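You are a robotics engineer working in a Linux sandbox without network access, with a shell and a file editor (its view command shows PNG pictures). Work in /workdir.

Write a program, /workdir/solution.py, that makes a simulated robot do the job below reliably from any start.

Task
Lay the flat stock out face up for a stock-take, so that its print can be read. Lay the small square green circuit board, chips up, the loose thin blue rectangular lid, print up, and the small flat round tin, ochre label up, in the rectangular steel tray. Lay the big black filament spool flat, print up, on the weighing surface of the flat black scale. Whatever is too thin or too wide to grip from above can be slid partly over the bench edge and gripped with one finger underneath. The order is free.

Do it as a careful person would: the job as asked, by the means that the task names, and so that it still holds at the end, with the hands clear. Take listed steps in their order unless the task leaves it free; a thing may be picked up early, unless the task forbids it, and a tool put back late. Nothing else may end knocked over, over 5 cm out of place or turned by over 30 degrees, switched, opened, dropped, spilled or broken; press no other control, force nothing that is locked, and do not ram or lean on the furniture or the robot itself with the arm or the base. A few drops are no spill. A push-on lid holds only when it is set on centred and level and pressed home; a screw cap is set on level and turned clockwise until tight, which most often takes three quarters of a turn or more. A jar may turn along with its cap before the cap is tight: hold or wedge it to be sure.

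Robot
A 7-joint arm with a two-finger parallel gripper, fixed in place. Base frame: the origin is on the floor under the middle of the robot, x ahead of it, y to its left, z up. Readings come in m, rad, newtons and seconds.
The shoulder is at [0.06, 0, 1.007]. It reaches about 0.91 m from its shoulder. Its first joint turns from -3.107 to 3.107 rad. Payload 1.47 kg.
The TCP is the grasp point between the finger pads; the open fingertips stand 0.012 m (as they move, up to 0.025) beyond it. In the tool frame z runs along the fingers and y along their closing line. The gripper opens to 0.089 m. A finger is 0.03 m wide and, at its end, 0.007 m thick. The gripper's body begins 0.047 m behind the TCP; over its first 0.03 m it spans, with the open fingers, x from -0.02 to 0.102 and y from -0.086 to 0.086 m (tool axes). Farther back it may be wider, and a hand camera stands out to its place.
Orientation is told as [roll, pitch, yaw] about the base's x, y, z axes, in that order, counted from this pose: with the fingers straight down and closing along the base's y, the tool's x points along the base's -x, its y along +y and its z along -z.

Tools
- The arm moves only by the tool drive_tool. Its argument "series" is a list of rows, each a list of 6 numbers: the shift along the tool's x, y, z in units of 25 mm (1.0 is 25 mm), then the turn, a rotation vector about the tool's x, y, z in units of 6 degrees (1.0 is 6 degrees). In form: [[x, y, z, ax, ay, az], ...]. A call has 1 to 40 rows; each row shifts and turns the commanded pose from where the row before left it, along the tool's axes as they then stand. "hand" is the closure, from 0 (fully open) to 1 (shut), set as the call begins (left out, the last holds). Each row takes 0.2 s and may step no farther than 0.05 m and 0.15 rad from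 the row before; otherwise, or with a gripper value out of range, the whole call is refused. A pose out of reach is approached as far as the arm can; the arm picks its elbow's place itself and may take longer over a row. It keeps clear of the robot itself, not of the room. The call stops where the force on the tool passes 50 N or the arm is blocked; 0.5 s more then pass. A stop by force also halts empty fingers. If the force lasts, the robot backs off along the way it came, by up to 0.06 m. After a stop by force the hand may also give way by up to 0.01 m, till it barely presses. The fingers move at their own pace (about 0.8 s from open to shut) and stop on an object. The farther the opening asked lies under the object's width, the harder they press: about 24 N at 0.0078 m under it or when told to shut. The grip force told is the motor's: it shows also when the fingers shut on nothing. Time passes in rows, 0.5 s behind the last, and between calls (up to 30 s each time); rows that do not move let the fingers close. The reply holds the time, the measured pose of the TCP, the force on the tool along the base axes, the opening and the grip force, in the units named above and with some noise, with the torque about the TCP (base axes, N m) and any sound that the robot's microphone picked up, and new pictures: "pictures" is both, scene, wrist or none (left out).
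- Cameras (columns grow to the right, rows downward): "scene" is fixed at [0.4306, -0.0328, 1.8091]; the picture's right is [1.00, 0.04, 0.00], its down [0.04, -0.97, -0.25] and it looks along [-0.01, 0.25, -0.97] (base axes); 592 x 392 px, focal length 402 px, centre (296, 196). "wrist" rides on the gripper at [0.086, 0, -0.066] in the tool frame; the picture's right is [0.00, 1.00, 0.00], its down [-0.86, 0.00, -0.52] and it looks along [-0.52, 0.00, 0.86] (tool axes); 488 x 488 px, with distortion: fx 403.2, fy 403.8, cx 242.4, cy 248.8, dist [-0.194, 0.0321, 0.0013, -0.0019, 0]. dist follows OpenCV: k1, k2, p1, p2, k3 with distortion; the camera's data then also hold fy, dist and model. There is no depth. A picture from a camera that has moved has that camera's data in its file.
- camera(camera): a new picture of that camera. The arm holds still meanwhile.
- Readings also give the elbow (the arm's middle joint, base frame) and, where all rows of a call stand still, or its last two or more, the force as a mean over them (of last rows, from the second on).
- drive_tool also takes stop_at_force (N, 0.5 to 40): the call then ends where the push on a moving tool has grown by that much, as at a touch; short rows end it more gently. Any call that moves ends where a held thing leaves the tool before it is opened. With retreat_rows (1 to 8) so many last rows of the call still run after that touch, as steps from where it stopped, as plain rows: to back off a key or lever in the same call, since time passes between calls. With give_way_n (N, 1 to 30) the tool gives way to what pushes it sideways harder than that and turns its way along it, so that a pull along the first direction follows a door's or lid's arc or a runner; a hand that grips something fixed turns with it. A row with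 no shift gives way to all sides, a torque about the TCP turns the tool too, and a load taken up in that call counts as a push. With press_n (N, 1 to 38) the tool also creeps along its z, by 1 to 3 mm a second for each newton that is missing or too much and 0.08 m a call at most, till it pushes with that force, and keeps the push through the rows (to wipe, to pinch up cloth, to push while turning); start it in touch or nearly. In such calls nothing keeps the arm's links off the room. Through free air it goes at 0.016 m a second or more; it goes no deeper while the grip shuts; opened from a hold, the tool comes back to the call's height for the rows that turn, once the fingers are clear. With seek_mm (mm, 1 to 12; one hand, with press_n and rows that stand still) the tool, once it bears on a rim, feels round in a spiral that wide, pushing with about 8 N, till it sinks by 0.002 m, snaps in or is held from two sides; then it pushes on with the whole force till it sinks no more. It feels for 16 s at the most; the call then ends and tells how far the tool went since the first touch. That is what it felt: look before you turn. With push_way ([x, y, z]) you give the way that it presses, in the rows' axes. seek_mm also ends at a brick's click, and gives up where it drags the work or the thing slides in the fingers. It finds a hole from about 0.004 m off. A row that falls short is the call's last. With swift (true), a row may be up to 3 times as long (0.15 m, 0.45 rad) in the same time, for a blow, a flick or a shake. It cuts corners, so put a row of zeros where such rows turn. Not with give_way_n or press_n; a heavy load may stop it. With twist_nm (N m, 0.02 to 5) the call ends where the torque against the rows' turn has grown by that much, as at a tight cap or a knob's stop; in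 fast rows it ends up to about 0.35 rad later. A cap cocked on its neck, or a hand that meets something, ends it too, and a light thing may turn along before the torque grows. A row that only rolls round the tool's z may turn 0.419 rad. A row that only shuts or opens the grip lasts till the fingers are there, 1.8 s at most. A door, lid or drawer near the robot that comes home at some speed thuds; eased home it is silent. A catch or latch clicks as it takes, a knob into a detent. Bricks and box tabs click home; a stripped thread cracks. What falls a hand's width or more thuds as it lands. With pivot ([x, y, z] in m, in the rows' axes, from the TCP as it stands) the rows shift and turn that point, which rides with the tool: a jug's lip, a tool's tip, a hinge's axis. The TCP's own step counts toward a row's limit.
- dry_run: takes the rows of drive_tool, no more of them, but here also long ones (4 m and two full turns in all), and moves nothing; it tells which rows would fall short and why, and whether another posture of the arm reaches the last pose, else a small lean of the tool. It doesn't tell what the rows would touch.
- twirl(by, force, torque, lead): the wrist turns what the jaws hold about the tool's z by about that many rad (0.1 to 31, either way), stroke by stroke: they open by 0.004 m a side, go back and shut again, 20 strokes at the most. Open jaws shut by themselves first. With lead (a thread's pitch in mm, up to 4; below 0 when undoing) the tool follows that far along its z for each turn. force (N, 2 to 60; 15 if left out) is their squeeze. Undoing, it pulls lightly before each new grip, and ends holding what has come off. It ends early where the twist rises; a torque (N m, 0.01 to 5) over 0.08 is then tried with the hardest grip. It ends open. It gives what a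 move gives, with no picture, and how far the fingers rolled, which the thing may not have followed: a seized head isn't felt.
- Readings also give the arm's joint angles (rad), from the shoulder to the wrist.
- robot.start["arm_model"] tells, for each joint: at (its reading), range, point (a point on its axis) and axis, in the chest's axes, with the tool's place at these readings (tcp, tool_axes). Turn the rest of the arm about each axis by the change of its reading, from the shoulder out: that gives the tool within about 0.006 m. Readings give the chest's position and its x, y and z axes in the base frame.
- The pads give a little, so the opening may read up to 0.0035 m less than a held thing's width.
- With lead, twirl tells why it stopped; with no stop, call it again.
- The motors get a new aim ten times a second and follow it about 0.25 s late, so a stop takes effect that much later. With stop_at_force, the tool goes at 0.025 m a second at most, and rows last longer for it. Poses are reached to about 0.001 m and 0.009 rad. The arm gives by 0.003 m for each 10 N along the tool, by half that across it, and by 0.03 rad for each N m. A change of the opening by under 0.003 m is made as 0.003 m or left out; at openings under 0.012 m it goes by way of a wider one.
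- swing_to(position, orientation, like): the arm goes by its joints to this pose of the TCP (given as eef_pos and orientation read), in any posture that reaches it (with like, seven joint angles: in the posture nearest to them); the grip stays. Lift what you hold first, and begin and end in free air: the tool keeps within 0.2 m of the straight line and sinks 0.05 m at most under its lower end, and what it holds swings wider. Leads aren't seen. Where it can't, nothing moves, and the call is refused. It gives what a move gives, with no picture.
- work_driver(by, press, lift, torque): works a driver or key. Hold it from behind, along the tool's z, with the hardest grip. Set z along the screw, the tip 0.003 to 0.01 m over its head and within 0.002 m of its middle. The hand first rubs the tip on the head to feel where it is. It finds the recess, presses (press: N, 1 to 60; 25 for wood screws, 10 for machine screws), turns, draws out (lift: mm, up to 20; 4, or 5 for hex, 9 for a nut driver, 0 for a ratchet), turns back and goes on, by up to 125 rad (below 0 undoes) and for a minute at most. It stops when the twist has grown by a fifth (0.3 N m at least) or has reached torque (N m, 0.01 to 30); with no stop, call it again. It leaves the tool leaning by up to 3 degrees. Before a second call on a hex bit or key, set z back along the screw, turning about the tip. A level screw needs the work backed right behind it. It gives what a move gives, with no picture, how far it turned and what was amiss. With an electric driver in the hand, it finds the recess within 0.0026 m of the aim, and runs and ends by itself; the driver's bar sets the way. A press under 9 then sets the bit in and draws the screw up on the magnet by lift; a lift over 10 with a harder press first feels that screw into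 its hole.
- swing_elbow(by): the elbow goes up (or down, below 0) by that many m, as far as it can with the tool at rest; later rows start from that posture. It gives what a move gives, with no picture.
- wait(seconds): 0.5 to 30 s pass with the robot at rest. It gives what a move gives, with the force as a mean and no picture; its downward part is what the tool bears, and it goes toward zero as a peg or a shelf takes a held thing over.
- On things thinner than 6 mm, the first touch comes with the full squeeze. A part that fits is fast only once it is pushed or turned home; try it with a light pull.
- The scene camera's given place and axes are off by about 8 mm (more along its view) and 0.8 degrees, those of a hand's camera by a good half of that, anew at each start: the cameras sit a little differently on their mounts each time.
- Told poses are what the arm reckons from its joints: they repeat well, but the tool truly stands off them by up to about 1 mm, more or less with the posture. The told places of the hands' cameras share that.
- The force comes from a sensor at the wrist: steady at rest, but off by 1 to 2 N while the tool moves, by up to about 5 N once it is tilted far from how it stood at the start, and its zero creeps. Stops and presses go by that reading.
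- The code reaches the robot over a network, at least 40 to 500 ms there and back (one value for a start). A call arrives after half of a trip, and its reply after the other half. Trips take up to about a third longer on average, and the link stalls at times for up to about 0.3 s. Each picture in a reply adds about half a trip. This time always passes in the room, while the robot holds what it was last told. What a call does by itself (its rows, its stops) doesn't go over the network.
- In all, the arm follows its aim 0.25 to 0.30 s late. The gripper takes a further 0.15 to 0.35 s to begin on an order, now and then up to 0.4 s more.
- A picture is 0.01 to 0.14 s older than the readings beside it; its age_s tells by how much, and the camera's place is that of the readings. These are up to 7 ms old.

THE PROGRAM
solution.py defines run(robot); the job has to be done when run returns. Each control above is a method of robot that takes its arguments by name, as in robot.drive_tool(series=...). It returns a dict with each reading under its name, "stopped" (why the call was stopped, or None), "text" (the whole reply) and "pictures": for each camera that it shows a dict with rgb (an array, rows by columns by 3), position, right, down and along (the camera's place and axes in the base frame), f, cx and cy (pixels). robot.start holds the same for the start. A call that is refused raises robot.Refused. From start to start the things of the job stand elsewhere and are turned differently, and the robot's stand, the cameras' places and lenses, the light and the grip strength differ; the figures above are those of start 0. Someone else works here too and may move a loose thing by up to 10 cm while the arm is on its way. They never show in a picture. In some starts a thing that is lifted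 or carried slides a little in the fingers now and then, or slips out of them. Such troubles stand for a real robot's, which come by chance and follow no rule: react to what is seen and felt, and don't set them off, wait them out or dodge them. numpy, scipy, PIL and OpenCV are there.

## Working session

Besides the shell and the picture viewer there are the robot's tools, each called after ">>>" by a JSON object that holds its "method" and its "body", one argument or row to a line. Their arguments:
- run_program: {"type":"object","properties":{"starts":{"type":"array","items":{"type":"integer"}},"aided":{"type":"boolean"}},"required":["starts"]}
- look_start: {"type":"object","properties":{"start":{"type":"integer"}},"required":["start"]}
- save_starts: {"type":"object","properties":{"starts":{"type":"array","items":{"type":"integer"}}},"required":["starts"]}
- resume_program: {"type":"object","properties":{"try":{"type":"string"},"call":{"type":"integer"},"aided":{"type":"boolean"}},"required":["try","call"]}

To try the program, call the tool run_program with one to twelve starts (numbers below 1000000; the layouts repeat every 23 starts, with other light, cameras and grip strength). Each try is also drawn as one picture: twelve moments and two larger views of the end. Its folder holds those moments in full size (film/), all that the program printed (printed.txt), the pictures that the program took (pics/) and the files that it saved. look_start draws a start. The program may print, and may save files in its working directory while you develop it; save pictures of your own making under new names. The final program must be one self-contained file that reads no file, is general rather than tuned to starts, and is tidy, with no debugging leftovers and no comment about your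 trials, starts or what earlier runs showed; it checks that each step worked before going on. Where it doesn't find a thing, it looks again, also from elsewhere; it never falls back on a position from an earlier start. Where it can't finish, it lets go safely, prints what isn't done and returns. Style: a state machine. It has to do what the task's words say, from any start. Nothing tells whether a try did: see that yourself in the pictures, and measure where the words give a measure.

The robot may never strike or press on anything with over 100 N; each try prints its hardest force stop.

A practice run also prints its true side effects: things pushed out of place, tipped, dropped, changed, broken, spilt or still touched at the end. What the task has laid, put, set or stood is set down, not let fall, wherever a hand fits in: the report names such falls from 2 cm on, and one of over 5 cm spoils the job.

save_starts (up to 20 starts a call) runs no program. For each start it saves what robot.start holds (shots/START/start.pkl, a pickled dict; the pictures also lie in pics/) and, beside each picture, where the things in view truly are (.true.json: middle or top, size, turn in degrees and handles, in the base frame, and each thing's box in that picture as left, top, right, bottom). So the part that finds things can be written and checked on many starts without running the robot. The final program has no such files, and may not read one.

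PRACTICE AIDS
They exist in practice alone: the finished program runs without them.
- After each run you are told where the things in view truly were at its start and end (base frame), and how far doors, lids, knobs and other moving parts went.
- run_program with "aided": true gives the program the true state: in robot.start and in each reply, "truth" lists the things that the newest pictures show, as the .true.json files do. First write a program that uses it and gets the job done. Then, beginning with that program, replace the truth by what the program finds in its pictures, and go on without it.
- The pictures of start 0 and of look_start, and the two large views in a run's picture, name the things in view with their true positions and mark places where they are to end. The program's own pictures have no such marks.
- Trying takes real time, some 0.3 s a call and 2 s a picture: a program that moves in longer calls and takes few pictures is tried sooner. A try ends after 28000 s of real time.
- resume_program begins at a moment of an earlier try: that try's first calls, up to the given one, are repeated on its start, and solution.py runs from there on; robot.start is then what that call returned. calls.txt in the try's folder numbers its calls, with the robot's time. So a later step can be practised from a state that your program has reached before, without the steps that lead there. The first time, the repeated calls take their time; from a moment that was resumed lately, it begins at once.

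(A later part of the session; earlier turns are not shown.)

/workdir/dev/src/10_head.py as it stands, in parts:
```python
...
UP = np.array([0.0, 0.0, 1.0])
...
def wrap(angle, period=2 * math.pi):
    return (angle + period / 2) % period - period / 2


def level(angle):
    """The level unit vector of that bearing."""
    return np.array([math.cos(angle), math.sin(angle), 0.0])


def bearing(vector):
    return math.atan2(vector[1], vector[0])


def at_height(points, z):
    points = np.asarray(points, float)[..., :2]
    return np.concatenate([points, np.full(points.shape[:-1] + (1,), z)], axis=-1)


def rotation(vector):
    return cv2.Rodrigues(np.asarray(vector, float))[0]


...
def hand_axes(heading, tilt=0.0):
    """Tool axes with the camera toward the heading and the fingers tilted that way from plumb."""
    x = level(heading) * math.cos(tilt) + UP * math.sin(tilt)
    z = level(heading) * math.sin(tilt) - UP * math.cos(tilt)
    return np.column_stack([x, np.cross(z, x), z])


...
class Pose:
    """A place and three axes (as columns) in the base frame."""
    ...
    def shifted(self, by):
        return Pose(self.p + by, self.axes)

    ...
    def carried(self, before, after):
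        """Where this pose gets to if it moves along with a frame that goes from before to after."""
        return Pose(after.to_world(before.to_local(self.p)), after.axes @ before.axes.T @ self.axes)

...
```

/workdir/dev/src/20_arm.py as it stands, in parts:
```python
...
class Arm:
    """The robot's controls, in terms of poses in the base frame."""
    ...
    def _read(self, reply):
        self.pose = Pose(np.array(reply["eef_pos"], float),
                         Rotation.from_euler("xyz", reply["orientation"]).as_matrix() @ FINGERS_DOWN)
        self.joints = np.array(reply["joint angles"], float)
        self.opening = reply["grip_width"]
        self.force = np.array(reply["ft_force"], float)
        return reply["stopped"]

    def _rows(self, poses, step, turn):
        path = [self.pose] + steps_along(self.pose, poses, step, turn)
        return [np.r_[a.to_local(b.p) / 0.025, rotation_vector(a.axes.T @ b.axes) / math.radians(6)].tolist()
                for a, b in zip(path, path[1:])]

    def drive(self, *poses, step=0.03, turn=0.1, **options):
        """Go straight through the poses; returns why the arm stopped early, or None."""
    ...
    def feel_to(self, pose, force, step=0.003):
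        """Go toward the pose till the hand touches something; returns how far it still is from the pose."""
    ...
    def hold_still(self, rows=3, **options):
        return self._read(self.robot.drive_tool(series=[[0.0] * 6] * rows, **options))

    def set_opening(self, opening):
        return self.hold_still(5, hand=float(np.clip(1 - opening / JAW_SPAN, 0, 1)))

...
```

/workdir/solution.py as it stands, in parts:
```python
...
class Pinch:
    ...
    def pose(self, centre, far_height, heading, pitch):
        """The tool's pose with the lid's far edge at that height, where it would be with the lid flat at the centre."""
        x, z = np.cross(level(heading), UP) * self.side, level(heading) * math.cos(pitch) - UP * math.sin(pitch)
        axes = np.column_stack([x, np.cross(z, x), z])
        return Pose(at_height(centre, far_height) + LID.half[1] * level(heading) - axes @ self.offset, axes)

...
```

```bash
cd /workdir; cut -c1-210 runs/012_start0/log.txt | grep -v -E "swing|camera view" | sed -n 1,175p
```

```text
== survey spool
   find spool [0.2, 0.6] z0.820 sc 0.66 seen 1.00 m 0.77
   find lid [1.9, 0.6] z0.761 sc 0.93 seen 1.00 m 1.00
   find board [2.2, -0.6] z0.765 sc 0.83 seen 1.00 m 0.99
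   find tin [1.9, -0.5] z0.775 sc 0.96 seen 1.00 m 1.00
   find scale [0.8, 0.6] z0.776 sc 0.85 seen 1.00 m 0.87
   find tray [1.1, -0.2] z0.774 sc 0.85 seen 1.00 m 0.97
== check_scale spool
   find spool [0.8, -0.5] z0.820 sc 0.28 seen 0.38 m 1.00
   confirm scale True [0.4, 1.1] shift 0.7 seen 1.00 m 1.00
== take_spool spool
   find spool [0.8, 0.7] z0.820 sc 0.67 seen 1.00 m 0.96
21 drive 5 {'hand': 0.0} t57 p[0.2982, 0.2618, 1.0187] w0.0887 F[0.2, 0.9, -0.3]  ([0.324, 0.291, 0.79], -49.0, 0)
23 drive 5 {} t62 p[0.2824, 0.2487, 0.8516] w0.0887 F[-0.3, 0.2, -0.3]  ([0.324, 0.291, 0.79], -49.0, 0)
24 dry_run None
== grip spool
   confirm spool True [1.6, -0.1] shift 1.2 seen 0.46 m 0.91
26 drive 1 {} t64 p[0.2824, 0.2487, 0.852] w0.0887 F[-0.1, -0.3, 0.0]  ([0.324, 0.291, 0.79], -49.0, 0)
27 drive 13 {'stop_at_force': 5} t67 p[0.2835, 0.2483, 0.7917] w0.0887 F[-0.2, -0.1, 0.0]  ([0.324, 0.291, 0.79], -49.0, 0)
28 drive 5 {'hand': 1.0} t70 p[0.2838, 0.2478, 0.7921] w0.0788 F[0.7, 0.9, -0.1]  ([0.327, 0.29, 0.79], -50.0, 0)
29 drive 4 {} t72 p[0.2838, 0.2477, 0.8324] w0.0788 F[-0.2, -0.1, -8.4]  ([0.327, 0.29, 0.829], -50.0, 1)
== carry spool
30 drive 22 {} t77 p[0.1968, 0.4584, 0.8325] w0.0788 F[0.6, 0.3, -8.4]  ([0.24, 0.5, 0.831], -50.0, 1)
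   has_moved scale False [0.4, 1.1] shift 0.0 seen 0.00 m 0.00
== lay spool
32 drive 6 {'stop_at_force': 7} t79 p[0.1958, 0.4573, 0.8152] w0.0788 F[0.2, 0.6, -8.3]  ([0.239, 0.499, 0.813], -50.0, 0)
33 drive 11 {'stop_at_force': 7} t82 p[0.1954, 0.4573, 0.81] w0.0788 F[-0.4, -0.7, -5.3] stopped in row 11: the force on the tool changed by as much  ([0.238, 0.499, 0.808], -50.0, 0)
34 drive 5 {'hand': 0.0} t84 p[0.1954, 0.4575, 0.81] w0.0887 F[-0.4, 0.1, 0.1]  ([0.239, 0.501, 0.808], -50.0, 0)
35 drive 9 {} t87 p[0.1957, 0.4573, 0.8948] w0.0887 F[-0.3, -0.2, 0.2]  ([0.239, 0.501, 0.808], -50.0, 0)
== check_scale spool
36 drive 3 {} t88 p[0.1954, 0.4573, 0.9801] w0.0887 F[-0.4, 0.0, -0.1]  ([0.239, 0.501, 0.808], -50.0, 0)
   find spool [1.2, 0.9] z0.829 sc 0.74 seen 1.00 m 0.86
   confirm scale True [0.9, 1.1] shift 0.5 seen 0.33 m 1.00
== check_tray lid
   find tray [1.0, -0.2] z0.774 sc 0.85 seen 1.00 m 0.88
   find tin [0.4, -1.3] z0.779 sc 0.97 seen 1.00 m 1.00
== slide_lid lid
   find lid [2.2, 0.5] z0.761 sc 0.93 seen 1.00 m 0.99
   edge 0.3612 44.90 lid 0.0805
43 drive 5 {'hand': 0.662} t106 p[0.4793, 0.0976, 1.14] w0.0295 F[0.0, 0.7, -0.1]  ([0.516, 0.106, 0.761], -45.0, 0)
45 drive 6 {} t109 p[0.5218, 0.1105, 0.8258] w0.0295 F[-0.2, 0.2, 0.2]  ([0.516, 0.106, 0.761], -45.0, 0)
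46 dry_run None
   confirm lid True [2.0, 0.7] shift 0.3 seen 0.75 m 1.00
48 drive 1 {} t111 p[0.5209, 0.1102, 0.8256] w0.0295 F[-0.4, 0.1, 0.3]  ([0.516, 0.106, 0.761], -45.0, 0)
49 drive 15 {'stop_at_force': 3} t115 p[0.5214, 0.1097, 0.7863] w0.0295 F[-0.3, 0.0, 0.8] stopped in row 15: the force on the tool changed by as much  ([0.517, 0.107, 0.761], -45.0, 0)
50 drive 4 {'press_n': 4, 'push_way': [0.0, 0.0, 1.0]} t116 p[0.5218, 0.1098, 0.7862] w0.0295 F[-1.8, -0.6, 4.2]  ([0.518, 0.107, 0.761], -45.0, 0)
   confirm lid True [1.6, 0.3] shift 1.7 seen 0.34 m 0.98
   edge None
52 drive 11 {'press_n': 4, 'push_way': [0.0, 0.0, 1.0]} t118 p[0.5187, 0.107, 0.7865] w0.0301 F[-1.6, -0.6, 4.9] stopped in row 3: the force on the tool passed its limit at  ([0.518, 0.106, 0.761], -45.0, 0)
   SETBACK stopped in row 3: the force on the tool passed its limit at 50 N (the readings are from after the stop); the commanded pose is now the measured one
== recover lid
53 drive 6 {} t120 p[0.5193, 0.1075, 0.8368] w0.0295 F[-0.3, 0.1, -0.1]  ([0.518, 0.106, 0.761], -45.0, 0)
54 drive 4 {} t122 p[0.5191, 0.1073, 0.98] w0.0295 F[-0.3, 0.1, -0.3]  ([0.518, 0.106, 0.761], -45.0, 0)
== check_tray lid
   find tray [1.4, 0.0] z0.774 sc 0.86 seen 0.84 m 0.92
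   find tin [0.8, -1.1] z0.779 sc 0.97 seen 1.00 m 1.00
== slide_lid lid
   find lid [1.8, 0.5] z0.761 sc 0.93 seen 1.00 m 0.99
   edge 0.3611 44.83 lid 0.0818
59 drive 5 {'hand': 0.662} t132 p[0.4782, 0.096, 1.1402] w0.0295 F[-0.2, 0.8, -0.3]  ([0.518, 0.106, 0.761], -45.0, 0)
61 drive 6 {} t136 p[0.5241, 0.1103, 0.8258] w0.0295 F[-0.5, 0.1, 0.2]  ([0.518, 0.106, 0.761], -45.0, 0)
62 dry_run None
   confirm lid True [1.6, 0.8] shift 0.4 seen 0.74 m 1.00
64 drive 1 {} t137 p[0.5226, 0.11, 0.8257] w0.0295 F[-0.5, -0.2, 0.1]  ([0.518, 0.106, 0.761], -45.0, 0)
65 drive 15 {'stop_at_force': 3} t141 p[0.5227, 0.1099, 0.7865] w0.0295 F[-0.1, 0.1, 0.1] stopped in row 15: the force on the tool changed by as much  ([0.518, 0.106, 0.761], -45.0, 0)
66 drive 4 {'press_n': 4, 'push_way': [0.0, 0.0, 1.0]} t143 p[0.5233, 0.1096, 0.7862] w0.0295 F[-1.8, -0.8, 4.6]  ([0.519, 0.106, 0.761], -45.0, 0)
   confirm lid True [0.9, 0.8] shift 0.3 seen 0.33 m 0.95
   edge None
68 drive 11 {'press_n': 4, 'push_way': [0.0, 0.0, 1.0]} t146 p[0.4798, 0.066, 0.7864] w0.0301 F[0.5, 1.2, 4.0]  ([0.477, 0.064, 0.761], -45.0, 0)
   confirm lid True [1.6, 0.5] shift 2.4 seen 0.37 m 0.93
   edge None
70 drive 3 {'press_n': 4, 'push_way': [0.0, 0.0, 1.0]} t148 p[0.468, 0.0555, 0.7863] w0.0301 F[-0.1, 1.6, 4.3]  ([0.465, 0.054, 0.761], -45.0, 0)
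   confirm lid True [1.8, 0.7] shift 0.7 seen 0.39 m 0.96
   edge 0.3615 44.89 lid 0.0073
72 drive 6 {} t150 p[0.4673, 0.0551, 0.8151] w0.0295 F[-0.4, 0.1, 0.1]  ([0.465, 0.054, 0.761], -45.0, 0)
== pinch_lid lid
73 drive 5 {} t152 p[0.467, 0.0543, 0.9798] w0.0295 F[-0.6, 0.1, -0.2]  ([0.465, 0.054, 0.761], -45.0, 0)
75 drive 3 {} t158 p[0.428, 0.0483, 0.8995] w0.0295 F[-0.4, 0.8, -0.4]  ([0.465, 0.054, 0.761], -45.0, 0)
   find lid [1.4, -0.8] z0.761 sc 0.95 seen 1.00 m 1.00
   edge 0.3610 44.97 lid 0.0064
77 drive 5 {'hand': 0.775} t164 p[0.428, 0.0482, 0.8999] w0.0196 F[-0.6, 0.8, -0.2]  ([0.465, 0.054, 0.761], -45.0, 0)
78 drive 3 {} t165 p[0.4271, 0.0483, 0.9801] w0.0196 F[-0.3, 0.9, -0.3]  ([0.465, 0.054, 0.761], -45.0, 0)
80 drive 6 {} t170 p[0.4174, 0.004, 0.8206] w0.0196 F[0.3, 1.6, -0.5]  ([0.465, 0.054, 0.761], -45.0, 0)
81 dry_run None
   find lid [0.8, -2.5] z0.761 sc 0.92 seen 1.00 m 0.97
83 drive 4 {} t173 p[0.4166, 0.0034, 0.7615] w0.0196 F[0.2, 1.6, -0.6]  ([0.465, 0.054, 0.761], -45.0, 0)
84 drive 9 {'stop_at_force': 4} t176 p[0.4412, 0.0287, 0.7618] w0.0196 F[0.2, 1.4, -0.5]  ([0.465, 0.054, 0.761], -45.0, 0)
85 drive 5 {'hand': 1.0} t178 p[0.441, 0.0284, 0.7617] w0.0013 F[0.0, 1.5, -0.7]  ([0.465, 0.053, 0.762], -45.0, 0)
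== carry lid
86 drive 33 {} t185 p[0.6964, -0.0611, 0.8382] w0.0013 F[-0.8, -0.7, -0.4]  ([0.716, -0.072, 0.812], -120.0, 50)
   has_moved tray False [0.1, -1.8] shift 2.2 seen 0.34 m 1.00
== lay lid
88 drive 9 {'stop_at_force': 2} t188 p[0.6938, -0.0604, 0.8106] w0.0013 F[-0.5, -0.2, -0.4]  ([0.714, -0.071, 0.784], -120.0, 50)
89 drive 5 {'hand': 0.853} t190 p[0.6939, -0.0602, 0.8108] w0.0128 F[-0.7, 0.0, -0.4]  ([0.712, -0.07, 0.78], -120.0, 46)
90 drive 6 {} t192 p[0.6805, -0.0523, 0.8076] w0.0128 F[-0.6, -0.2, -0.4]  ([0.708, -0.068, 0.765], -120.0, 0)
91 drive 5 {} t194 p[0.6574, -0.0397, 0.8387] w0.0128 F[-0.7, -0.2, -0.2]  ([0.708, -0.068, 0.765], -120.0, 0)
== check_tray lid
92 drive 4 {} t196 p[0.6572, -0.0391, 0.9796] w0.0128 F[-0.6, -0.3, -0.4]  ([0.708, -0.068, 0.765], -120.0, 0)
   find tray [1.1, -0.3] z0.774 sc 0.73 seen 0.78 m 0.89
   find lid [1.9, -0.9] z0.765 sc 0.93 seen 1.00 m 0.99
   find tin [0.5, -1.5] z0.779 sc 0.97 seen 1.00 m 1.00
== take_from_above board
96 drive 2 {} t207 p[0.7912, 0.2259, 0.9338] w0.0128 F[-0.2, 0.9, -0.1]  ([0.827, 0.237, 0.765], -57.0, 0)
   find board [2.0, -0.3] z0.765 sc 0.75 seen 0.97 m 1.00
98 drive 5 {'hand': 0.29} t212 p[0.7913, 0.226, 0.933] w0.0635 F[-0.1, 0.6, -0.1]  ([0.827, 0.237, 0.765], -57.0, 0)
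99 drive 2 {} t213 p[0.7911, 0.2259, 0.9806] w0.0635 F[-0.4, 1.0, -0.3]  ([0.827, 0.237, 0.765], -57.0, 0)
101 drive 6 {} t216 p[0.8276, 0.2351, 0.8299] w0.0635 F[-0.2, 0.8, -0.2]  ([0.827, 0.237, 0.765], -57.0, 0)
102 dry_run None
== grip board
   confirm board True [1.3, -0.7] shift 0.8 seen 1.00 m 1.00
104 drive 1 {} t218 p[0.8265, 0.2348, 0.83] w0.0635 F[-0.2, 0.8, -0.1]  ([0.827, 0.237, 0.765], -57.0, 0)
105 drive 9 {'stop_at_force': 5} t221 p[0.8257, 0.2347, 0.7887] w0.0635 F[-0.2, 0.7, -0.1]  ([0.827, 0.237, 0.765], -57.0, 0)
106 drive 5 {'hand': 1.0} t223 p[0.8256, 0.2347, 0.7889] w0.05 F[-0.3, 0.9, 0.0]  ([0.828, 0.237, 0.765], -57.0, 0)
107 drive 5 {} t225 p[0.8252, 0.2347, 0.8295] w0.05 F[0.0, 1.0, -0.4]  ([0.827, 0.236, 0.805], -57.0, 0)
== carry board
108 drive 23 {} t230 p[0.6487, -0.0419, 0.8299] w0.05 F[-0.5, 0.6, -0.7]  ([0.652, -0.042, 0.806], -90.0, 1)
   has_moved tray False [1.5, -0.1] shift 0.4 seen 0.52 m 0.87
== lay board
110 drive 11 {'stop_at_force': 3} t234 p[0.6507, -0.0417, 0.7981] w0.05 F[-0.4, 0.6, -0.4]  ([0.653, -0.042, 0.774], -90.0, 1)
111 drive 10 {'stop_at_force': 3} t236 p[0.6498, -0.0427, 0.793] w0.05 F[-0.7, 0.3, 0.1] stopped in row 8: the force on the tool changed by as much a ([0.653, -0.043, 0.769], -90.0, 0)
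112 drive 5 {'hand': 0.324} t238 p[0.6498, -0.0427, 0.793] w0.0599 F[-0.4, 0.2, 0.0]  ([0.652, -0.043, 0.769], -90.0, 0)
113 drive 4 {} t240 p[0.6495, -0.0429, 0.8224] w0.0599 F[-0.5, 0.3, -0.4]  ([0.652, -0.043, 0.769], -90.0, 0)
== check_tray board
114 drive 4 {} t241 p[0.6496, -0.0422, 0.9798] w0.0599 F[-0.6, 0.2, -0.4]  ([0.652, -0.043, 0.769], -90.0, 0)
   find tray [1.5, -0.0] z0.774 sc 0.75 seen 0.97 m 0.85
   find lid [2.3, -0.6] z0.765 sc 0.93 seen 1.00 m 0.99
   find board [2.3, -0.1] z0.769 sc 0.72 seen 1.00 m 0.97
   find tin [0.9, -1.2] z0.779 sc 0.97 seen 1.00 m 1.00
== take_from_above tin
118 drive 2 {} t248 p[0.7037, 0.0284, 0.9445] w0.0599 F[-0.4, 0.4, 0.0]  ([0.742, 0.031, 0.767], 14.0, 0)
   find tin [1.4, 0.1] z0.775 sc 0.96 seen 1.00 m 1.00
120 drive 5 {'hand': 0.38} t252 p[0.7049, 0.0286, 0.9435] w0.0553 F[-0.5, 0.2, -0.1]  ([0.742, 0.031, 0.767], 14.0, 0)
121 drive 1 {} t253 p[0.7044, 0.0286, 0.9807] w0.0553 F[-0.4, 0.3, -0.4]  ([0.742, 0.031, 0.767], 14.0, 0)
123 drive 5 {} t257 p[0.7408, 0.0296, 0.831] w0.0553 F[0.2, 0.8, 0.3]  ([0.742, 0.031, 0.767], 14.0, 0)
124 dry_run None
== grip tin
   confirm tin True [0.8, -0.3] shift 0.7 seen 1.00 m 1.00
126 drive 1 {} t259 p[0.7403, 0.0284, 0.8304] w0.0553 F[0.1, 0.9, -0.5]  ([0.742, 0.031, 0.767], 14.0, 0)
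127 drive 9 {'stop_at_force': 5} t261 p[0.7407, 0.0292, 0.7903] w0.0553 F[0.0, 1.0, -0.1]  ([0.742, 0.031, 0.767], 14.0, 0)
128 drive 5 {'hand': 1.0} t264 p[0.7406, 0.0294, 0.7902] w0.0412 F[0.0, 0.8, 0.0]  ([0.742, 0.031, 0.768], 14.0, 0)
129 drive 4 {} t265 p[0.7403, 0.0292, 0.8295] w0.0412 F[-0.2, 0.7, -0.4]  ([0.741, 0.031, 0.807], 14.0, 0)
== carry tin
130 drive 24 {} t271 p[0.6222, 0.0171, 0.83] w0.0412 F[-0.7, -0.2, -0.4]  ([0.624, 0.016, 0.807], -76.0, 0)
   has_moved tray False [-0.3, 0.9] shift 2.1 seen 0.54 m 0.94
== lay tin
132 drive 11 {'stop_at_force': 3} t274 p[0.6223, 0.0177, 0.7979] w0.0412 F[-0.7, -0.6, -0.3]  ([0.624, 0.016, 0.775], -76.0, 0)
133 drive 9 {'stop_at_force': 3} t276 p[0.6224, 0.0169, 0.794] w0.0412 F[-0.9, -0.3, 0.2] stopped in row 7: the force on the tool changed by as much a ([0.624, 0.016, 0.772], -76.0, 0)
134 drive 5 {'hand': 0.414} t279 p[0.6224, 0.0168, 0.794] w0.0524 F[-0.6, -0.6, -0.2]  ([0.624, 0.016, 0.771], -76.0, 0)
135 drive 5 {} t280 p[0.6221, 0.0172, 0.8343] w0.052 F[-1.0, -0.2, 0.2]  ([0.624, 0.016, 0.771], -76.0, 0)
== check_tray tin
136 drive 4 {} t282 p[0.6218, 0.0168, 0.9802] w0.052 F[-0.8, -0.2, -0.4]  ([0.624, 0.016, 0.771], -76.0, 0)
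   find tray [1.3, -0.3] z0.774 sc 0.69 seen 0.93 m 0.90
   find lid [2.2, -0.9] z0.765 sc 0.93 seen 1.00 m 0.99
   find board [2.1, -0.4] z0.769 sc 0.72 seen 1.00 m 0.98
   find tin [1.7, -0.7] z0.779 sc 0.98 seen 1.00 m 1.00
== check_scale spool
   find spool [0.9, 0.9] z0.829 sc 0.74 seen 0.97 m 0.87
   confirm scale True [0.5, 1.4] shift 0.5 seen 0.26 m 1.00
== finish spool
```

View /workdir/runs/012_start0/film.png

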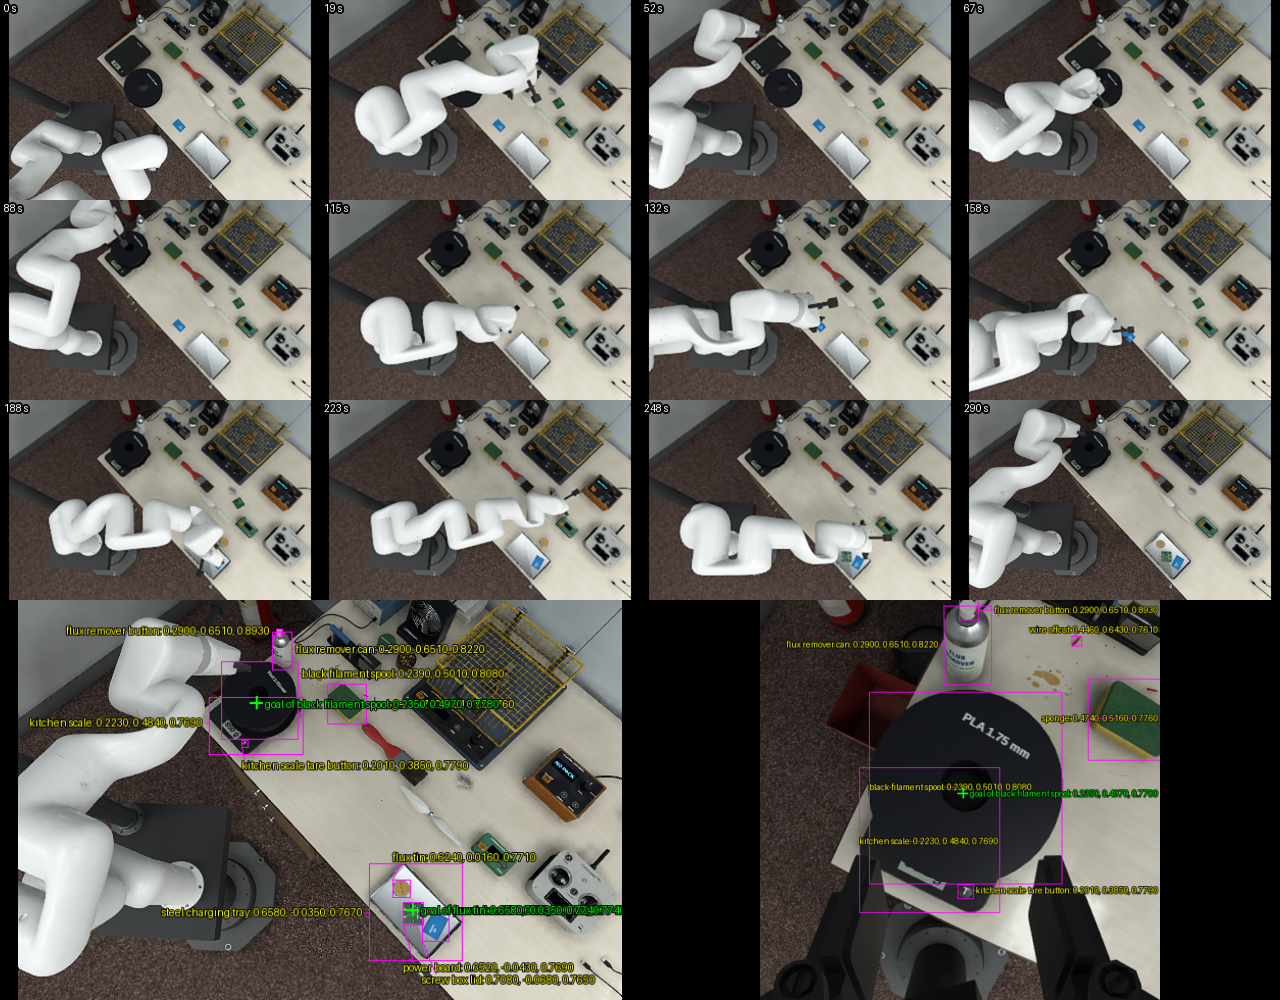

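```bash
cd /workdir; sed -n 47,54p runs/012_start0/calls.txt | cut -c1-250; cat > dev/e6.py <<'EOF'
def run(robot):
    arm=Arm(robot)
    def say(r,tag):
        t=[t for t in r['truth'] if t['name']=='screw box lid']
        print(tag,r['eef_pos'],r['orientation'],'F',r['ft_force'],'M',r['moment'],r['grip_width'],(r['stopped'] or '')[:70],t and (t[0]['centre'],t[0]['foot_top_z']))
    down={'press_n':4,'push_way':[0,0,1.0]}
    row=[-0.0056/0.025,0,0,0,0,0]
    say(robot.drive_tool(series=[row]*11,**down),'drag')
    say(robot.drive_tool(series=[[0]*6]*3),'still')
EOF
cat dev/src/10_head.py dev/src/20_arm.py dev/e6.py > solution.py
```

```text
47 109.7 s camera
48 110.9 s drive_tool
49 114.7 s drive_tool
50 116.3 s drive_tool
51 116.5 s camera
52 117.9 s drive_tool
53 119.9 s drive_tool
54 121.5 s drive_tool
```

>>> {"method": "resume_program", "body": {
  "try": "012_start0",
  "call": 51,
  "aided": true
}}

```text
start 0: the program ran to its end; ended at 121 s after 2 calls; force stops 0; side effects: screw box/cap is still touched; picture: runs/013_start0/film.png
truly, at the start (base frame, m): power board middle [0.827, 0.237, 0.765], turned -57.0 degrees; steel charging tray middle [0.658, -0.035, 0.767], turned -45.0 degrees; screw box lid middle [0.516, 0.106, 0.761], turned -45.0 degrees; flux tin middle [0.742, 0.031, 0.767], turned 14.0 degrees; black filament spool middle [0.324, 0.291, 0.79], turned -49.0 degrees; kitchen scale pan top [0.235, 0.497, 0.778], turned -45.0 degrees
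truly, at the end (base frame, m): power board middle [0.827, 0.237, 0.765], turned -57.0 degrees; steel charging tray middle [0.658, -0.035, 0.767], turned -45.0 degrees; screw box lid middle [0.478, 0.066, 0.761], turned -45.0 degrees; flux tin middle [0.742, 0.031, 0.767], turned 14.0 degrees; black filament spool middle [0.239, 0.501, 0.808], turned -50.0 degrees; white propeller middle [0.703, 0.209, 0.769], turned -45.0 degrees; paint brush middle [0.604, 0.379, 0.768], turned -45.0 degrees; tool drawer middle [0.814, -0.062, 0.655], slid to 0.0 (shut 0.0, open 0.32); battery checker middle [0.859, 0.11, 0.774], turned -45.0 degrees; tape drawer middle [0.342, 0.406, 0.627], slid to 0.0 (shut 0.0, open 0.32); checker load key middle [0.878, 0.08, 0.783], slid to -0.0 (shut 0.0, open 0.002); kitchen scale tare button middle [0.201, 0.385, 0.779], slid to -0.0 (shut 0.0, open 0.002); sponge middle [0.474, 0.516, 0.776]
truly, parts that move: flux remover button slides from 0 (shut) to 3 (open) mm: -0 at the start, -0 to -0 on the way, -0 at the end; thrust stand arm key slides from 0 (shut) to 2 (open) mm: -0 at the start, -0 to -0 on the way, -0 at the end; thrust stand throttle dial turns from 0 (shut) to 180 (open) degrees: 0 at the start, 0 to 0 on the way, 0 at the end; checker load key slides from 0 (shut) to 2 (open) mm: -0 at the start, -0 to -0 on the way, -0 at the end; kitchen scale tare button slides from 0 (shut) to 2 (open) mm: -0 at the start, -0 to -0 on the way, -0 at the end; tape drawer slides from 0 (shut) to 320 (open) mm: 0 at the start, 0 to 0 on the way, 0 at the end; spares drawer slides from 0 (shut) to 320 (open) mm: 0 at the start, 0 to 0 on the way, 0 at the end; tool drawer slides from 0 (shut) to 320 (open) mm: 0 at the start, 0 to 0 on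 the way, 0 at the end
drag [0.4788, 0.0669, 0.7865] [0.0, 0.002, -2.36] F [-0.3, 0.8, 4.8] M [0.0, -0.05, 0.0] 0.0301  ([0.478, 0.066, 0.761], [0.76, 0.761])
still [0.4788, 0.0668, 0.7864] [0.0, 0.002, -2.36] F [0.4, 0.9, 4.2] M [-0.01, -0.03, -0.01] 0.0301  ([0.478, 0.066, 0.761], [0.76, 0.761])
```

```bash
cd /workdir; cat > dev/e6.py <<'EOF'
def run(robot):
    arm=Arm(robot); rng=np.random.default_rng(1); home=arm.pose
    def lid(r):
        t=[t for t in r['truth'] if t['name']=='screw box lid']; return np.array(t[0]['centre'])
    for tag,opt,step in (('press4',dict(press_n=4),0.006),('guard',dict(press_n=4,stop_at_force=8),0.005),('press2.5',dict(press_n=2.5),0.004)):
        stops=0; slips=[]; F=[]
        for i in range(24):
            r0=robot.drive_tool(series=[[0]*6]*4,press_n=opt['press_n']); arm._read(r0); p0=arm.pose.p; l0=lid(r0)
            goal=Pose(at_height(home.p+np.r_[rng.uniform(-.025,.025,2),0],p0[2]),home.axes)
            try: r=robot.drive_tool(series=arm._rows([goal],step,0.05),**opt)
            except robot.Refused as e: print(tag,'refused',e); break
            arm._read(r); F.append(np.linalg.norm(arm.force[:2]))
            slips.append(np.linalg.norm((lid(r)-l0-(arm.pose.p-p0))[:2]))
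            if r['stopped']: stops+=1; print(tag,i,'dir',np.round(home.axes.T@(goal.p-p0),3),'went',np.round(home.axes.T@(arm.pose.p-p0),4),'lid',np.round(home.axes.T@(lid(r)-l0),3),r['ft_force'],r['stopped'][:80])
        print(tag,'stops',stops,'slip max %.4f'%max(slips+[0]),'F',np.round(np.percentile(F+[0],[50,100]),1))
    arm.drive(arm.pose.shifted(0.05*UP))
EOF
cat dev/src/10_head.py dev/src/20_arm.py dev/e6.py > solution.py
```

```text
(no output)
```

>>> {"method": "resume_program", "body": {
  "try": "012_start0",
  "call": 51,
  "aided": true
}}

```text
start 0: the program ran to its end; ended at 362 s after 145 calls; force stops 1, the hardest at 50 N; side effects: none; picture: runs/014_start0/film.png
truly, at the start (base frame, m): power board middle [0.827, 0.237, 0.765], turned -57.0 degrees; steel charging tray middle [0.658, -0.035, 0.767], turned -45.0 degrees; screw box lid middle [0.516, 0.106, 0.761], turned -45.0 degrees; flux tin middle [0.742, 0.031, 0.767], turned 14.0 degrees; black filament spool middle [0.324, 0.291, 0.79], turned -49.0 degrees; kitchen scale pan top [0.235, 0.497, 0.778], turned -45.0 degrees
truly, at the end (base frame, m): power board middle [0.827, 0.237, 0.765], turned -57.0 degrees; steel charging tray middle [0.658, -0.035, 0.767], turned -45.0 degrees; screw box lid middle [0.512, 0.098, 0.761], turned -49.0 degrees; flux tin middle [0.742, 0.031, 0.767], turned 14.0 degrees; black filament spool middle [0.239, 0.501, 0.808], turned -50.0 degrees; white propeller middle [0.703, 0.209, 0.769], turned -45.0 degrees; paint brush middle [0.604, 0.379, 0.768], turned -45.0 degrees; battery checker middle [0.859, 0.11, 0.774], turned -45.0 degrees; checker load key middle [0.878, 0.08, 0.783], slid to -0.0 (shut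 0.0, open 0.002); tool drawer middle [0.814, -0.062, 0.655], slid to 0.0 (shut 0.0, open 0.32); tape drawer middle [0.342, 0.406, 0.627], slid to 0.0 (shut 0.0, open 0.32); kitchen scale tare button middle [0.201, 0.385, 0.779], slid to -0.0 (shut 0.0, open 0.002); sponge middle [0.474, 0.516, 0.776]; thrust stand arm key middle [0.773, 0.446, 0.797], slid to -0.0 (shut 0.0, open 0.002); thrust stand throttle dial middle [0.819, 0.409, 0.805], turned to 0.0 degrees (shut 0.0, open 180.0)
truly, parts that move: checker load key slides from 0 (shut) to 2 (open) mm: -0 at the start, -0 to -0 on the way, -0 at the end; tool drawer slides from 0 (shut) to 320 (open) mm: 0 at the start, 0 to 0 on the way, 0 at the end; tape drawer slides from 0 (shut) to 320 (open) mm: 0 at the start, 0 to 0 on the way, 0 at the end; thrust stand arm key slides from 0 (shut) to 2 (open) mm: -0 at the start, -0 to -0 on the way, -0 at the end; thrust stand throttle dial turns from 0 (shut) to 180 (open) degrees: 0 at the start, 0 to 0 on the way, 0 at the end; kitchen scale tare button slides from 0 (shut) to 2 (open) mm: -0 at the start, -0 to -0 on the way, -0 at the end
press4 stops 0 slip max 0.0103 F [1.3 3.1]
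guard 6 dir [-0.038 -0.004  0.   ] went [-0.0004  0.0004 -0.0004] lid [ 0.001 -0.     0.   ] [-0.5, -0.5, 0.8] stopped in row 2: the force on the tool passed its limit at 50 N (the readings a
guard stops 1 slip max 0.0035 F [1.4 2.4]
press2.5 stops 0 slip max 0.0104 F [0.6 1.7]
```

```bash
cd /workdir; cat > dev/e6.py <<'EOF'
def run(robot):
    arm=Arm(robot); rng=np.random.default_rng(2); home=arm.pose; head=bearing(home.axes[:,0])
    def lid(r):
        t=[t for t in r['truth'] if t['name']=='screw box lid'][0]; return np.array(t['centre']),math.radians(t['yaw'])
    c0=None
    for tag,w,tilt,f,mode,step in (('spread4',.03,0,4,1,.006),('spread2',.03,0,2,1,.006),('shut4',0,0,4,1,.006),('nopress',.03,0,3,0,.006),('tilt',.03,.25,4,1,.006),('slow',.03,0,3,1,.002)):
        stops=0; slips=[]; F=[]
        arm.drive(arm.pose.shifted(0.02*UP)); arm.set_opening(w); c,y=lid(robot.drive_tool(series=[[0]*6])); c0=c if c0 is None else c0
        ax=hand_axes(head,tilt); P=Pose(c-ax@[-0.015 if tilt else 0,0,0.025],ax)
        arm.drive(P.shifted(0.01*UP)); arm.feel_to(P.shifted(-0.005*UP),2,0.002)
        pw=dict(press_n=f,push_way=(-UP@ax).tolist())
        for i in range(50):
            r0=robot.drive_tool(series=[[0]*6]*4,**pw); arm._read(r0); p0=arm.pose.p; l0=lid(r0)[0]
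            to=c0+ax@[0.02*(-1)**i,0,0]+np.r_[rng.uniform(-.006,.006,2),0]
            goal=arm.pose.shifted(at_height(to-l0,0))
            r=robot.drive_tool(series=arm._rows([goal],step,0.05),**(pw if mode else {}))
            arm._read(r); F.append(arm.force[2])
            slips.append(np.linalg.norm((lid(r)[0]-l0-(arm.pose.p-p0))[:2]))
            if r['stopped']: stops+=1; print(tag,i,'went',np.round(home.axes.T@(arm.pose.p-p0),4),r['stopped'][:70])
        print(tag,'stops',stops,'slips',np.round(1000*np.percentile(slips,[50,90,100]),1),'Fz',np.round(np.percentile(F,[0,50,100]),1))
    arm.drive(arm.pose.shifted(0.05*UP))
EOF
cat dev/src/10_head.py dev/src/20_arm.py dev/e6.py > solution.py
```

```text
(no output)
```

>>> {"method": "resume_program", "body": {
  "try": "012_start0",
  "call": 51,
  "aided": true
}}

```text
start 0: the program ran to its end; ended at 1130 s after 633 calls; force stops 6, the hardest at 81 N; side effects: white prop was pushed out of place; dust brush was pushed out of place; picture: runs/015_start0/film.png
truly, at the start (base frame, m): power board middle [0.827, 0.237, 0.765], turned -57.0 degrees; steel charging tray middle [0.658, -0.035, 0.767], turned -45.0 degrees; screw box lid middle [0.516, 0.106, 0.761], turned -45.0 degrees; flux tin middle [0.742, 0.031, 0.767], turned 14.0 degrees; black filament spool middle [0.324, 0.291, 0.79], turned -49.0 degrees; kitchen scale pan top [0.235, 0.497, 0.778], turned -45.0 degrees
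truly, at the end (base frame, m): power board middle [0.827, 0.237, 0.765], turned -57.0 degrees; steel charging tray middle [0.658, -0.035, 0.767], turned -45.0 degrees; screw box lid middle [0.534, 0.117, 0.761], turned -27.0 degrees; flux tin middle [0.742, 0.031, 0.767], turned 14.0 degrees; black filament spool middle [0.239, 0.501, 0.808], turned -50.0 degrees
truly, parts that move: checker load key slides from 0 (shut) to 2 (open) mm: -0 at the start, -0 to -0 on the way, -0 at the end; tool drawer slides from 0 (shut) to 320 (open) mm: 0 at the start, 0 to 0 on the way, 0 at the end; tape drawer slides from 0 (shut) to 320 (open) mm: 0 at the start, 0 to 0 on the way, 0 at the end; thrust stand arm key slides from 0 (shut) to 2 (open) mm: -0 at the start, -0 to -0 on the way, -0 at the end; thrust stand throttle dial turns from 0 (shut) to 180 (open) degrees: 0 at the start, 0 to 0 on the way, 0 at the end; kitchen scale tare button slides from 0 (shut) to 2 (open) mm: -0 at the start, -0 to -0 on the way, -0 at the end; radio throttle stick turns from -25 (shut) to 25 (open) degrees: -25 at the start, -25 to -25 on the way, -25 at the end; charger start key slides from 0 (shut) to 2 (open) mm: -0 at the start, -0 to -0 on the way, -0 at the end
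spread4 12 went [ 0.0354 -0.0074 -0.0003] stopped in row 7: the force on the tool passed its limit at 50 N (the 
spread4 32 went [ 0.0362 -0.0107  0.    ] stopped in row 7: the force on the tool passed its limit at 50 N (the 
spread4 38 went [-0.0006  0.0001 -0.0002] stopped in row 2: the force on the tool passed its limit at 50 N (the 
spread4 39 went [-0.0007  0.0001 -0.0002] stopped in row 1: the force on the tool passed its limit at 50 N (the 
spread4 stops 4 slips [1.9 3.3 5.7] Fz [0.  3.6 5. ]
spread2 stops 0 slips [14.2 30.1 32.6] Fz [-0.1  2.4  3.7]
shut4 stops 0 slips [3.1 6.1 7.6] Fz [1.6 3.9 6.7]
nopress stops 0 slips [ 3.8 37.2 42.1] Fz [0.  0.4 8.2]
tilt 16 went [-0.0003  0.      0.0001] stopped in row 1: the arm was blocked (arm near the robot's body); the
tilt 23 went [-0.0085  0.0053  0.0027] stopped in row 7: the arm was blocked (hand on the robot's body); the 
tilt 25 went [0.0002 0.0001 0.0001] stopped in row 1: the arm was blocked (hand on the robot's body); the 
tilt 26 went [-0.0001 -0.0002  0.    ] stopped in row 1: the arm was blocked (hand on the robot's body); the 
tilt 36 went [-0.     -0.0001  0.    ] stopped in row 2: the arm was blocked (arm near the robot's body); the
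tilt 41 went [-0.0002 -0.0001 -0.0002] stopped in row 1: the arm was blocked (arm near the robot's body); the
tilt stops 6 slips [ 0.3 36.3 40.8] Fz [-0.2  0.4  4.3]
slow 11 went [-0.013   0.0012  0.0045] stopped in row 9: the arm was blocked (arm near the robot's body); the
slow 17 went [ 0.0001 -0.0001 -0.0001] stopped in row 1: the arm was blocked (arm near the robot's body); the
slow 18 went [ 0.0001 -0.0002 -0.0001] stopped in row 1: the arm was blocked (arm near the robot's body); the
slow 19 went [ 0.      0.     -0.0001] stopped in row 1: the arm was blocked (arm near the robot's body); the
slow 21 went [-0.005  -0.0001  0.0022] stopped in row 5: the arm was blocked (arm near the robot's body); the
slow 22 went [0.     0.0001 0.    ] stopped in row 1: the arm was blocked (arm near the robot's body); the
slow 23 went [-0.0015  0.0004  0.0009] stopped in row 3: the arm was blocked (arm near the robot's body); the
slow stops 7 slips [ 3.6 33.8 43.6] Fz [-0.2  0.5  0.8]
```

```bash
cd /workdir
cat > dev/e6.py <<'EOF'
def run(robot):
    arm=Arm(robot); rng=np.random.default_rng(3); home=arm.pose; head=bearing(home.axes[:,0])
    def lid(r):
        t=[t for t in r['truth'] if t['name']=='screw box lid'][0]; return np.array(t['centre']),math.radians(t['yaw'])
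    c0=None
    for tag,tilt,f,step,spin in (('shut4',0,4,.006,0),('shut6',0,6,.006,0),('shut5 slow',0,5,.004,0),('shut5 spin',0,5,.004,.3),('tilt5',.5,5,.004,0)):
        stops=0; slips=[]; F=[]; turns=[]
        for k in range(5):
            arm.drive(arm.pose.shifted(0.02*UP)); arm.set_opening(0); c,y=lid(robot.drive_tool(series=[[0]*6])); c0=c if c0 is None else c0
            ax=hand_axes(head+wrap(y+math.pi/2-head,math.pi),tilt); P=Pose(c-ax@[-0.015 if tilt else 0,0,0.025],ax)
            arm.drive(P.shifted(0.01*UP)); arm.feel_to(P.shifted(-0.005*UP),3,0.002)
            pw=dict(press_n=f,push_way=(-UP@ax).tolist()); arm.hold_still(4,**pw)
            for i in range(10):
                r0=robot.drive_tool(series=[[0]*6]*2,**pw); arm._read(r0); p0=arm.pose; l0,y0=lid(r0)
                to=c0+level(head)*0.025*(-1)**i+np.r_[rng.uniform(-.006,.006,2),0]
                goal=Pose(p0.p+at_height(to-l0,0),rotation(UP*spin*(-1)**i)@p0.axes)
                r=robot.drive_tool(series=arm._rows([goal],step,0.05),**pw)
                arm._read(r); F.append(arm.force[2]); l1,y1=lid(r)
                slips.append(np.linalg.norm((l1-l0-(arm.pose.p-p0.p))[:2])); turns.append(wrap(y1-y0)*(-1)**i)
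                if r['stopped']: stops+=1; print(tag,i,'went',np.round(home.axes.T@(arm.pose.p-p0.p),4),r['stopped'][:70])
                if r['stopped'] or slips[-1]>0.012: break
        print(tag,len(slips),'stops',stops,'slips',np.round(1000*np.percentile(slips,[50,90,100]),1),'Fz',np.round(np.percentile(F,[0,50,100]),1),'turn',np.round(np.percentile(turns,[0,50,100]),2))
    arm.drive(arm.pose.shifted(0.05*UP))
EOF
cat dev/src/10_head.py dev/src/20_arm.py dev/e6.py > solution.py
```

```text
(no output)
```

>>> {"method": "resume_program", "body": {
  "try": "012_start0",
  "call": 51,
  "aided": true
}}

```text
start 0: the program ran to its end; ended at 1228 s after 595 calls; force stops 5, the hardest at 50 N; side effects: none; picture: runs/016_start0/film.png
truly, at the start (base frame, m): power board middle [0.827, 0.237, 0.765], turned -57.0 degrees; steel charging tray middle [0.658, -0.035, 0.767], turned -45.0 degrees; screw box lid middle [0.516, 0.106, 0.761], turned -45.0 degrees; flux tin middle [0.742, 0.031, 0.767], turned 14.0 degrees; black filament spool middle [0.324, 0.291, 0.79], turned -49.0 degrees; kitchen scale pan top [0.235, 0.497, 0.778], turned -45.0 degrees
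truly, at the end (base frame, m): power board middle [0.827, 0.237, 0.765], turned -57.0 degrees; steel charging tray middle [0.658, -0.035, 0.767], turned -45.0 degrees; screw box lid middle [0.504, 0.093, 0.761], turned -44.0 degrees; flux tin middle [0.742, 0.031, 0.767], turned 14.0 degrees; black filament spool middle [0.239, 0.501, 0.808], turned -50.0 degrees; white propeller middle [0.703, 0.209, 0.769], turned -45.0 degrees; paint brush middle [0.604, 0.379, 0.768], turned -45.0 degrees; battery checker middle [0.859, 0.11, 0.774], turned -45.0 degrees; checker load key middle [0.878, 0.08, 0.783], slid to -0.0 (shut 0.0, open 0.002); tool drawer middle [0.814, -0.062, 0.655], slid to 0.0 (shut 0.0, open 0.32); tape drawer middle [0.342, 0.406, 0.627], slid to 0.0 (shut 0.0, open 0.32); kitchen scale tare button middle [0.201, 0.385, 0.779], slid to -0.0 (shut 0.0, open 0.002); sponge middle [0.474, 0.516, 0.776]; thrust stand arm key middle [0.773, 0.446, 0.797], slid to -0.0 (shut 0.0, open 0.002)
truly, parts that move: checker load key slides from 0 (shut) to 2 (open) mm: -0 at the start, -0 to -0 on the way, -0 at the end; tool drawer slides from 0 (shut) to 320 (open) mm: 0 at the start, 0 to 0 on the way, 0 at the end; tape drawer slides from 0 (shut) to 320 (open) mm: 0 at the start, 0 to 0 on the way, 0 at the end; thrust stand arm key slides from 0 (shut) to 2 (open) mm: -0 at the start, -0 to -0 on the way, -0 at the end; thrust stand throttle dial turns from 0 (shut) to 180 (open) degrees: 0 at the start, 0 to 0 on the way, 0 at the end; kitchen scale tare button slides from 0 (shut) to 2 (open) mm: -0 at the start, -0 to -0 on the way, -0 at the end
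shut4 8 went [ 0.0389 -0.0011 -0.0002] stopped in row 7: the force on the tool passed its limit at 50 N (the 
shut4 6 went [-0.0004 -0.0004 -0.0001] stopped in row 2: the force on the tool passed its limit at 50 N (the 
shut4 1 went [-0.0485 -0.0028  0.    ] stopped in row 9: the force on the tool passed its limit at 50 N (the 
shut4 31 stops 3 slips [ 3.8  6.6 13.2] Fz [0.7 3.7 5.7] turn [-0.02  0.    0.  ]
shut6 50 stops 0 slips [1.1 2.1 2.7] Fz [3.7 5.8 8.8] turn [-0.02  0.    0.02]
shut5 slow 0 went [-0.     -0.0001 -0.0002] stopped in row 2: the force on the tool passed its limit at 50 N (the 
shut5 slow 41 stops 1 slips [1.1 2.4 2.8] Fz [0.8 4.9 8.5] turn [-0.02  0.    0.02]
shut5 spin 50 stops 0 slips [1.2 3.  5.3] Fz [1.6 5.  7.7] turn [0.28 0.3  0.3 ]
tilt5 50 stops 0 slips [1.8 2.6 3.2] Fz [2.  4.6 6.1] turn [-0.02  0.    0.02]
```

```bash
cd /workdir
cat > dev/e6.py <<'EOF'
def run(robot):
    arm=Arm(robot); rng=np.random.default_rng(4); home=arm.pose; head=bearing(home.axes[:,0]); hard=[0]
    read=arm._read
    def rd(r):
        if r['stopped'] and 'as much as' not in r['stopped']: hard[0]+=1; print('  ',r['stopped'][:60])
        return read(r)
    arm._read=rd
    def lid(r):
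        t=[t for t in r['truth'] if t['name']=='screw box lid'][0]; return np.array(t['centre']),math.radians(t['yaw'])
    c0=None
    for w,tilt,f,step,spin in ((0,.2,6,.005,0.15),(.03,.2,6,.005,0.15),(0,.5,6,.005,0.15),(.03,.5,6,.005,0.15),(0,0,6,.005,0)):
        hard[0]=0; slips=[]; F=[]; turns=[]
        for k in range(8):
            arm.drive(arm.pose.shifted(0.02*UP)); arm.set_opening(w); c,y=lid(robot.drive_tool(series=[[0]*6])); c0=c if c0 is None else c0
            ax=hand_axes(head+wrap(y+math.pi/2-head,math.pi),tilt); P=Pose(c-ax@[-0.015 if tilt else 0,0,0.025],ax)
            arm.drive(P.shifted(0.01*UP)); arm.feel_to(P.shifted(-0.005*UP),3,0.002)
            pw=dict(press_n=f,push_way=(-UP@ax).tolist()); r=robot.drive_tool(series=[[0]*6]*4,**pw); arm._read(r)
            for i in range(16):
                p0=arm.pose; l0,y0=lid(r)
                to=c0+level(head)*0.025*(-1)**i+np.r_[rng.uniform(-.006,.006,2),0]
                goal=p0.carried(Pose(l0,np.eye(3)),Pose(at_height(to,l0[2]),rotation(UP*spin*(-1)**i)))
                r=robot.drive_tool(series=arm._rows([goal],step,0.05),**pw)
                arm._read(r); F.append(arm.force[2]); l1,y1=lid(r)
                slips.append(np.linalg.norm((l1-Pose(l0,np.eye(3)).carried(p0,arm.pose).p)[:2])); turns.append(wrap(y1-y0)*(-1)**i)
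                if r['stopped'] or slips[-1]>0.012: break
        print(w,tilt,f,len(slips),'stops',hard[0],'slips',np.round(1000*np.percentile(slips,[50,90,100]),1),'Fz',np.round(np.percentile(F,[0,50,100]),1),'turn',np.round(np.percentile(turns,[0,50,100]),2))
    arm.drive(arm.pose.shifted(0.05*UP))
EOF
cat dev/src/10_head.py dev/src/20_arm.py dev/e6.py > solution.py
```

```text
(no output)
```

>>> {"method": "resume_program", "body": {
  "try": "012_start0",
  "call": 51,
  "aided": true
}}

```text
start 0: the program ran to its end; ended at 2200 s after 874 calls; force stops 1, the hardest at 50 N; side effects: none; picture: runs/017_start0/film.png
truly, at the start (base frame, m): power board middle [0.827, 0.237, 0.765], turned -57.0 degrees; steel charging tray middle [0.658, -0.035, 0.767], turned -45.0 degrees; screw box lid middle [0.516, 0.106, 0.761], turned -45.0 degrees; flux tin middle [0.742, 0.031, 0.767], turned 14.0 degrees; black filament spool middle [0.324, 0.291, 0.79], turned -49.0 degrees; kitchen scale pan top [0.235, 0.497, 0.778], turned -45.0 degrees
truly, at the end (base frame, m): power board middle [0.827, 0.237, 0.765], turned -57.0 degrees; steel charging tray middle [0.658, -0.035, 0.767], turned -45.0 degrees; screw box lid middle [0.506, 0.086, 0.761], turned -50.0 degrees; flux tin middle [0.742, 0.031, 0.767], turned 14.0 degrees; black filament spool middle [0.239, 0.501, 0.808], turned -50.0 degrees; white propeller middle [0.703, 0.209, 0.769], turned -45.0 degrees; paint brush middle [0.604, 0.379, 0.768], turned -45.0 degrees; battery checker middle [0.859, 0.11, 0.774], turned -45.0 degrees; checker load key middle [0.878, 0.08, 0.783], slid to -0.0 (shut 0.0, open 0.002); tool drawer middle [0.814, -0.062, 0.655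], slid to 0.0 (shut 0.0, open 0.32); tape drawer middle [0.342, 0.406, 0.627], slid to 0.0 (shut 0.0, open 0.32); kitchen scale tare button middle [0.201, 0.385, 0.779], slid to -0.0 (shut 0.0, open 0.002); sponge middle [0.474, 0.516, 0.776]
truly, parts that move: checker load key slides from 0 (shut) to 2 (open) mm: -0 at the start, -0 to -0 on the way, -0 at the end; tool drawer slides from 0 (shut) to 320 (open) mm: 0 at the start, 0 to 0 on the way, 0 at the end; tape drawer slides from 0 (shut) to 320 (open) mm: 0 at the start, 0 to 0 on the way, 0 at the end; thrust stand arm key slides from 0 (shut) to 2 (open) mm: -0 at the start, -0 to -0 on the way, -0 at the end; thrust stand throttle dial turns from 0 (shut) to 180 (open) degrees: 0 at the start, 0 to 0 on the way, 0 at the end; kitchen scale tare button slides from 0 (shut) to 2 (open) mm: -0 at the start, -0 to -0 on the way, -0 at the end
0 0.2 6 128 stops 0 slips [1.3 2.3 3.2] Fz [3.8 5.8 7.5] turn [0.14 0.16 0.16]
0.03 0.2 6 128 stops 0 slips [1.  1.5 3.1] Fz [4.1 5.6 7.7] turn [0.12 0.14 0.16]
0 0.5 6 128 stops 0 slips [1.4 2.3 3.1] Fz [4.  5.6 7.1] turn [0.14 0.16 0.16]
   stopped in row 7: the force on the tool passed its limit at 
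0.03 0.5 6 121 stops 1 slips [0.9 1.7 2.9] Fz [-0.2  5.5  7.7] turn [0.05 0.14 0.16]
0 0 6 128 stops 0 slips [1.  1.7 4. ] Fz [3.7 5.6 7.1] turn [-0.02  0.    0.02]
```

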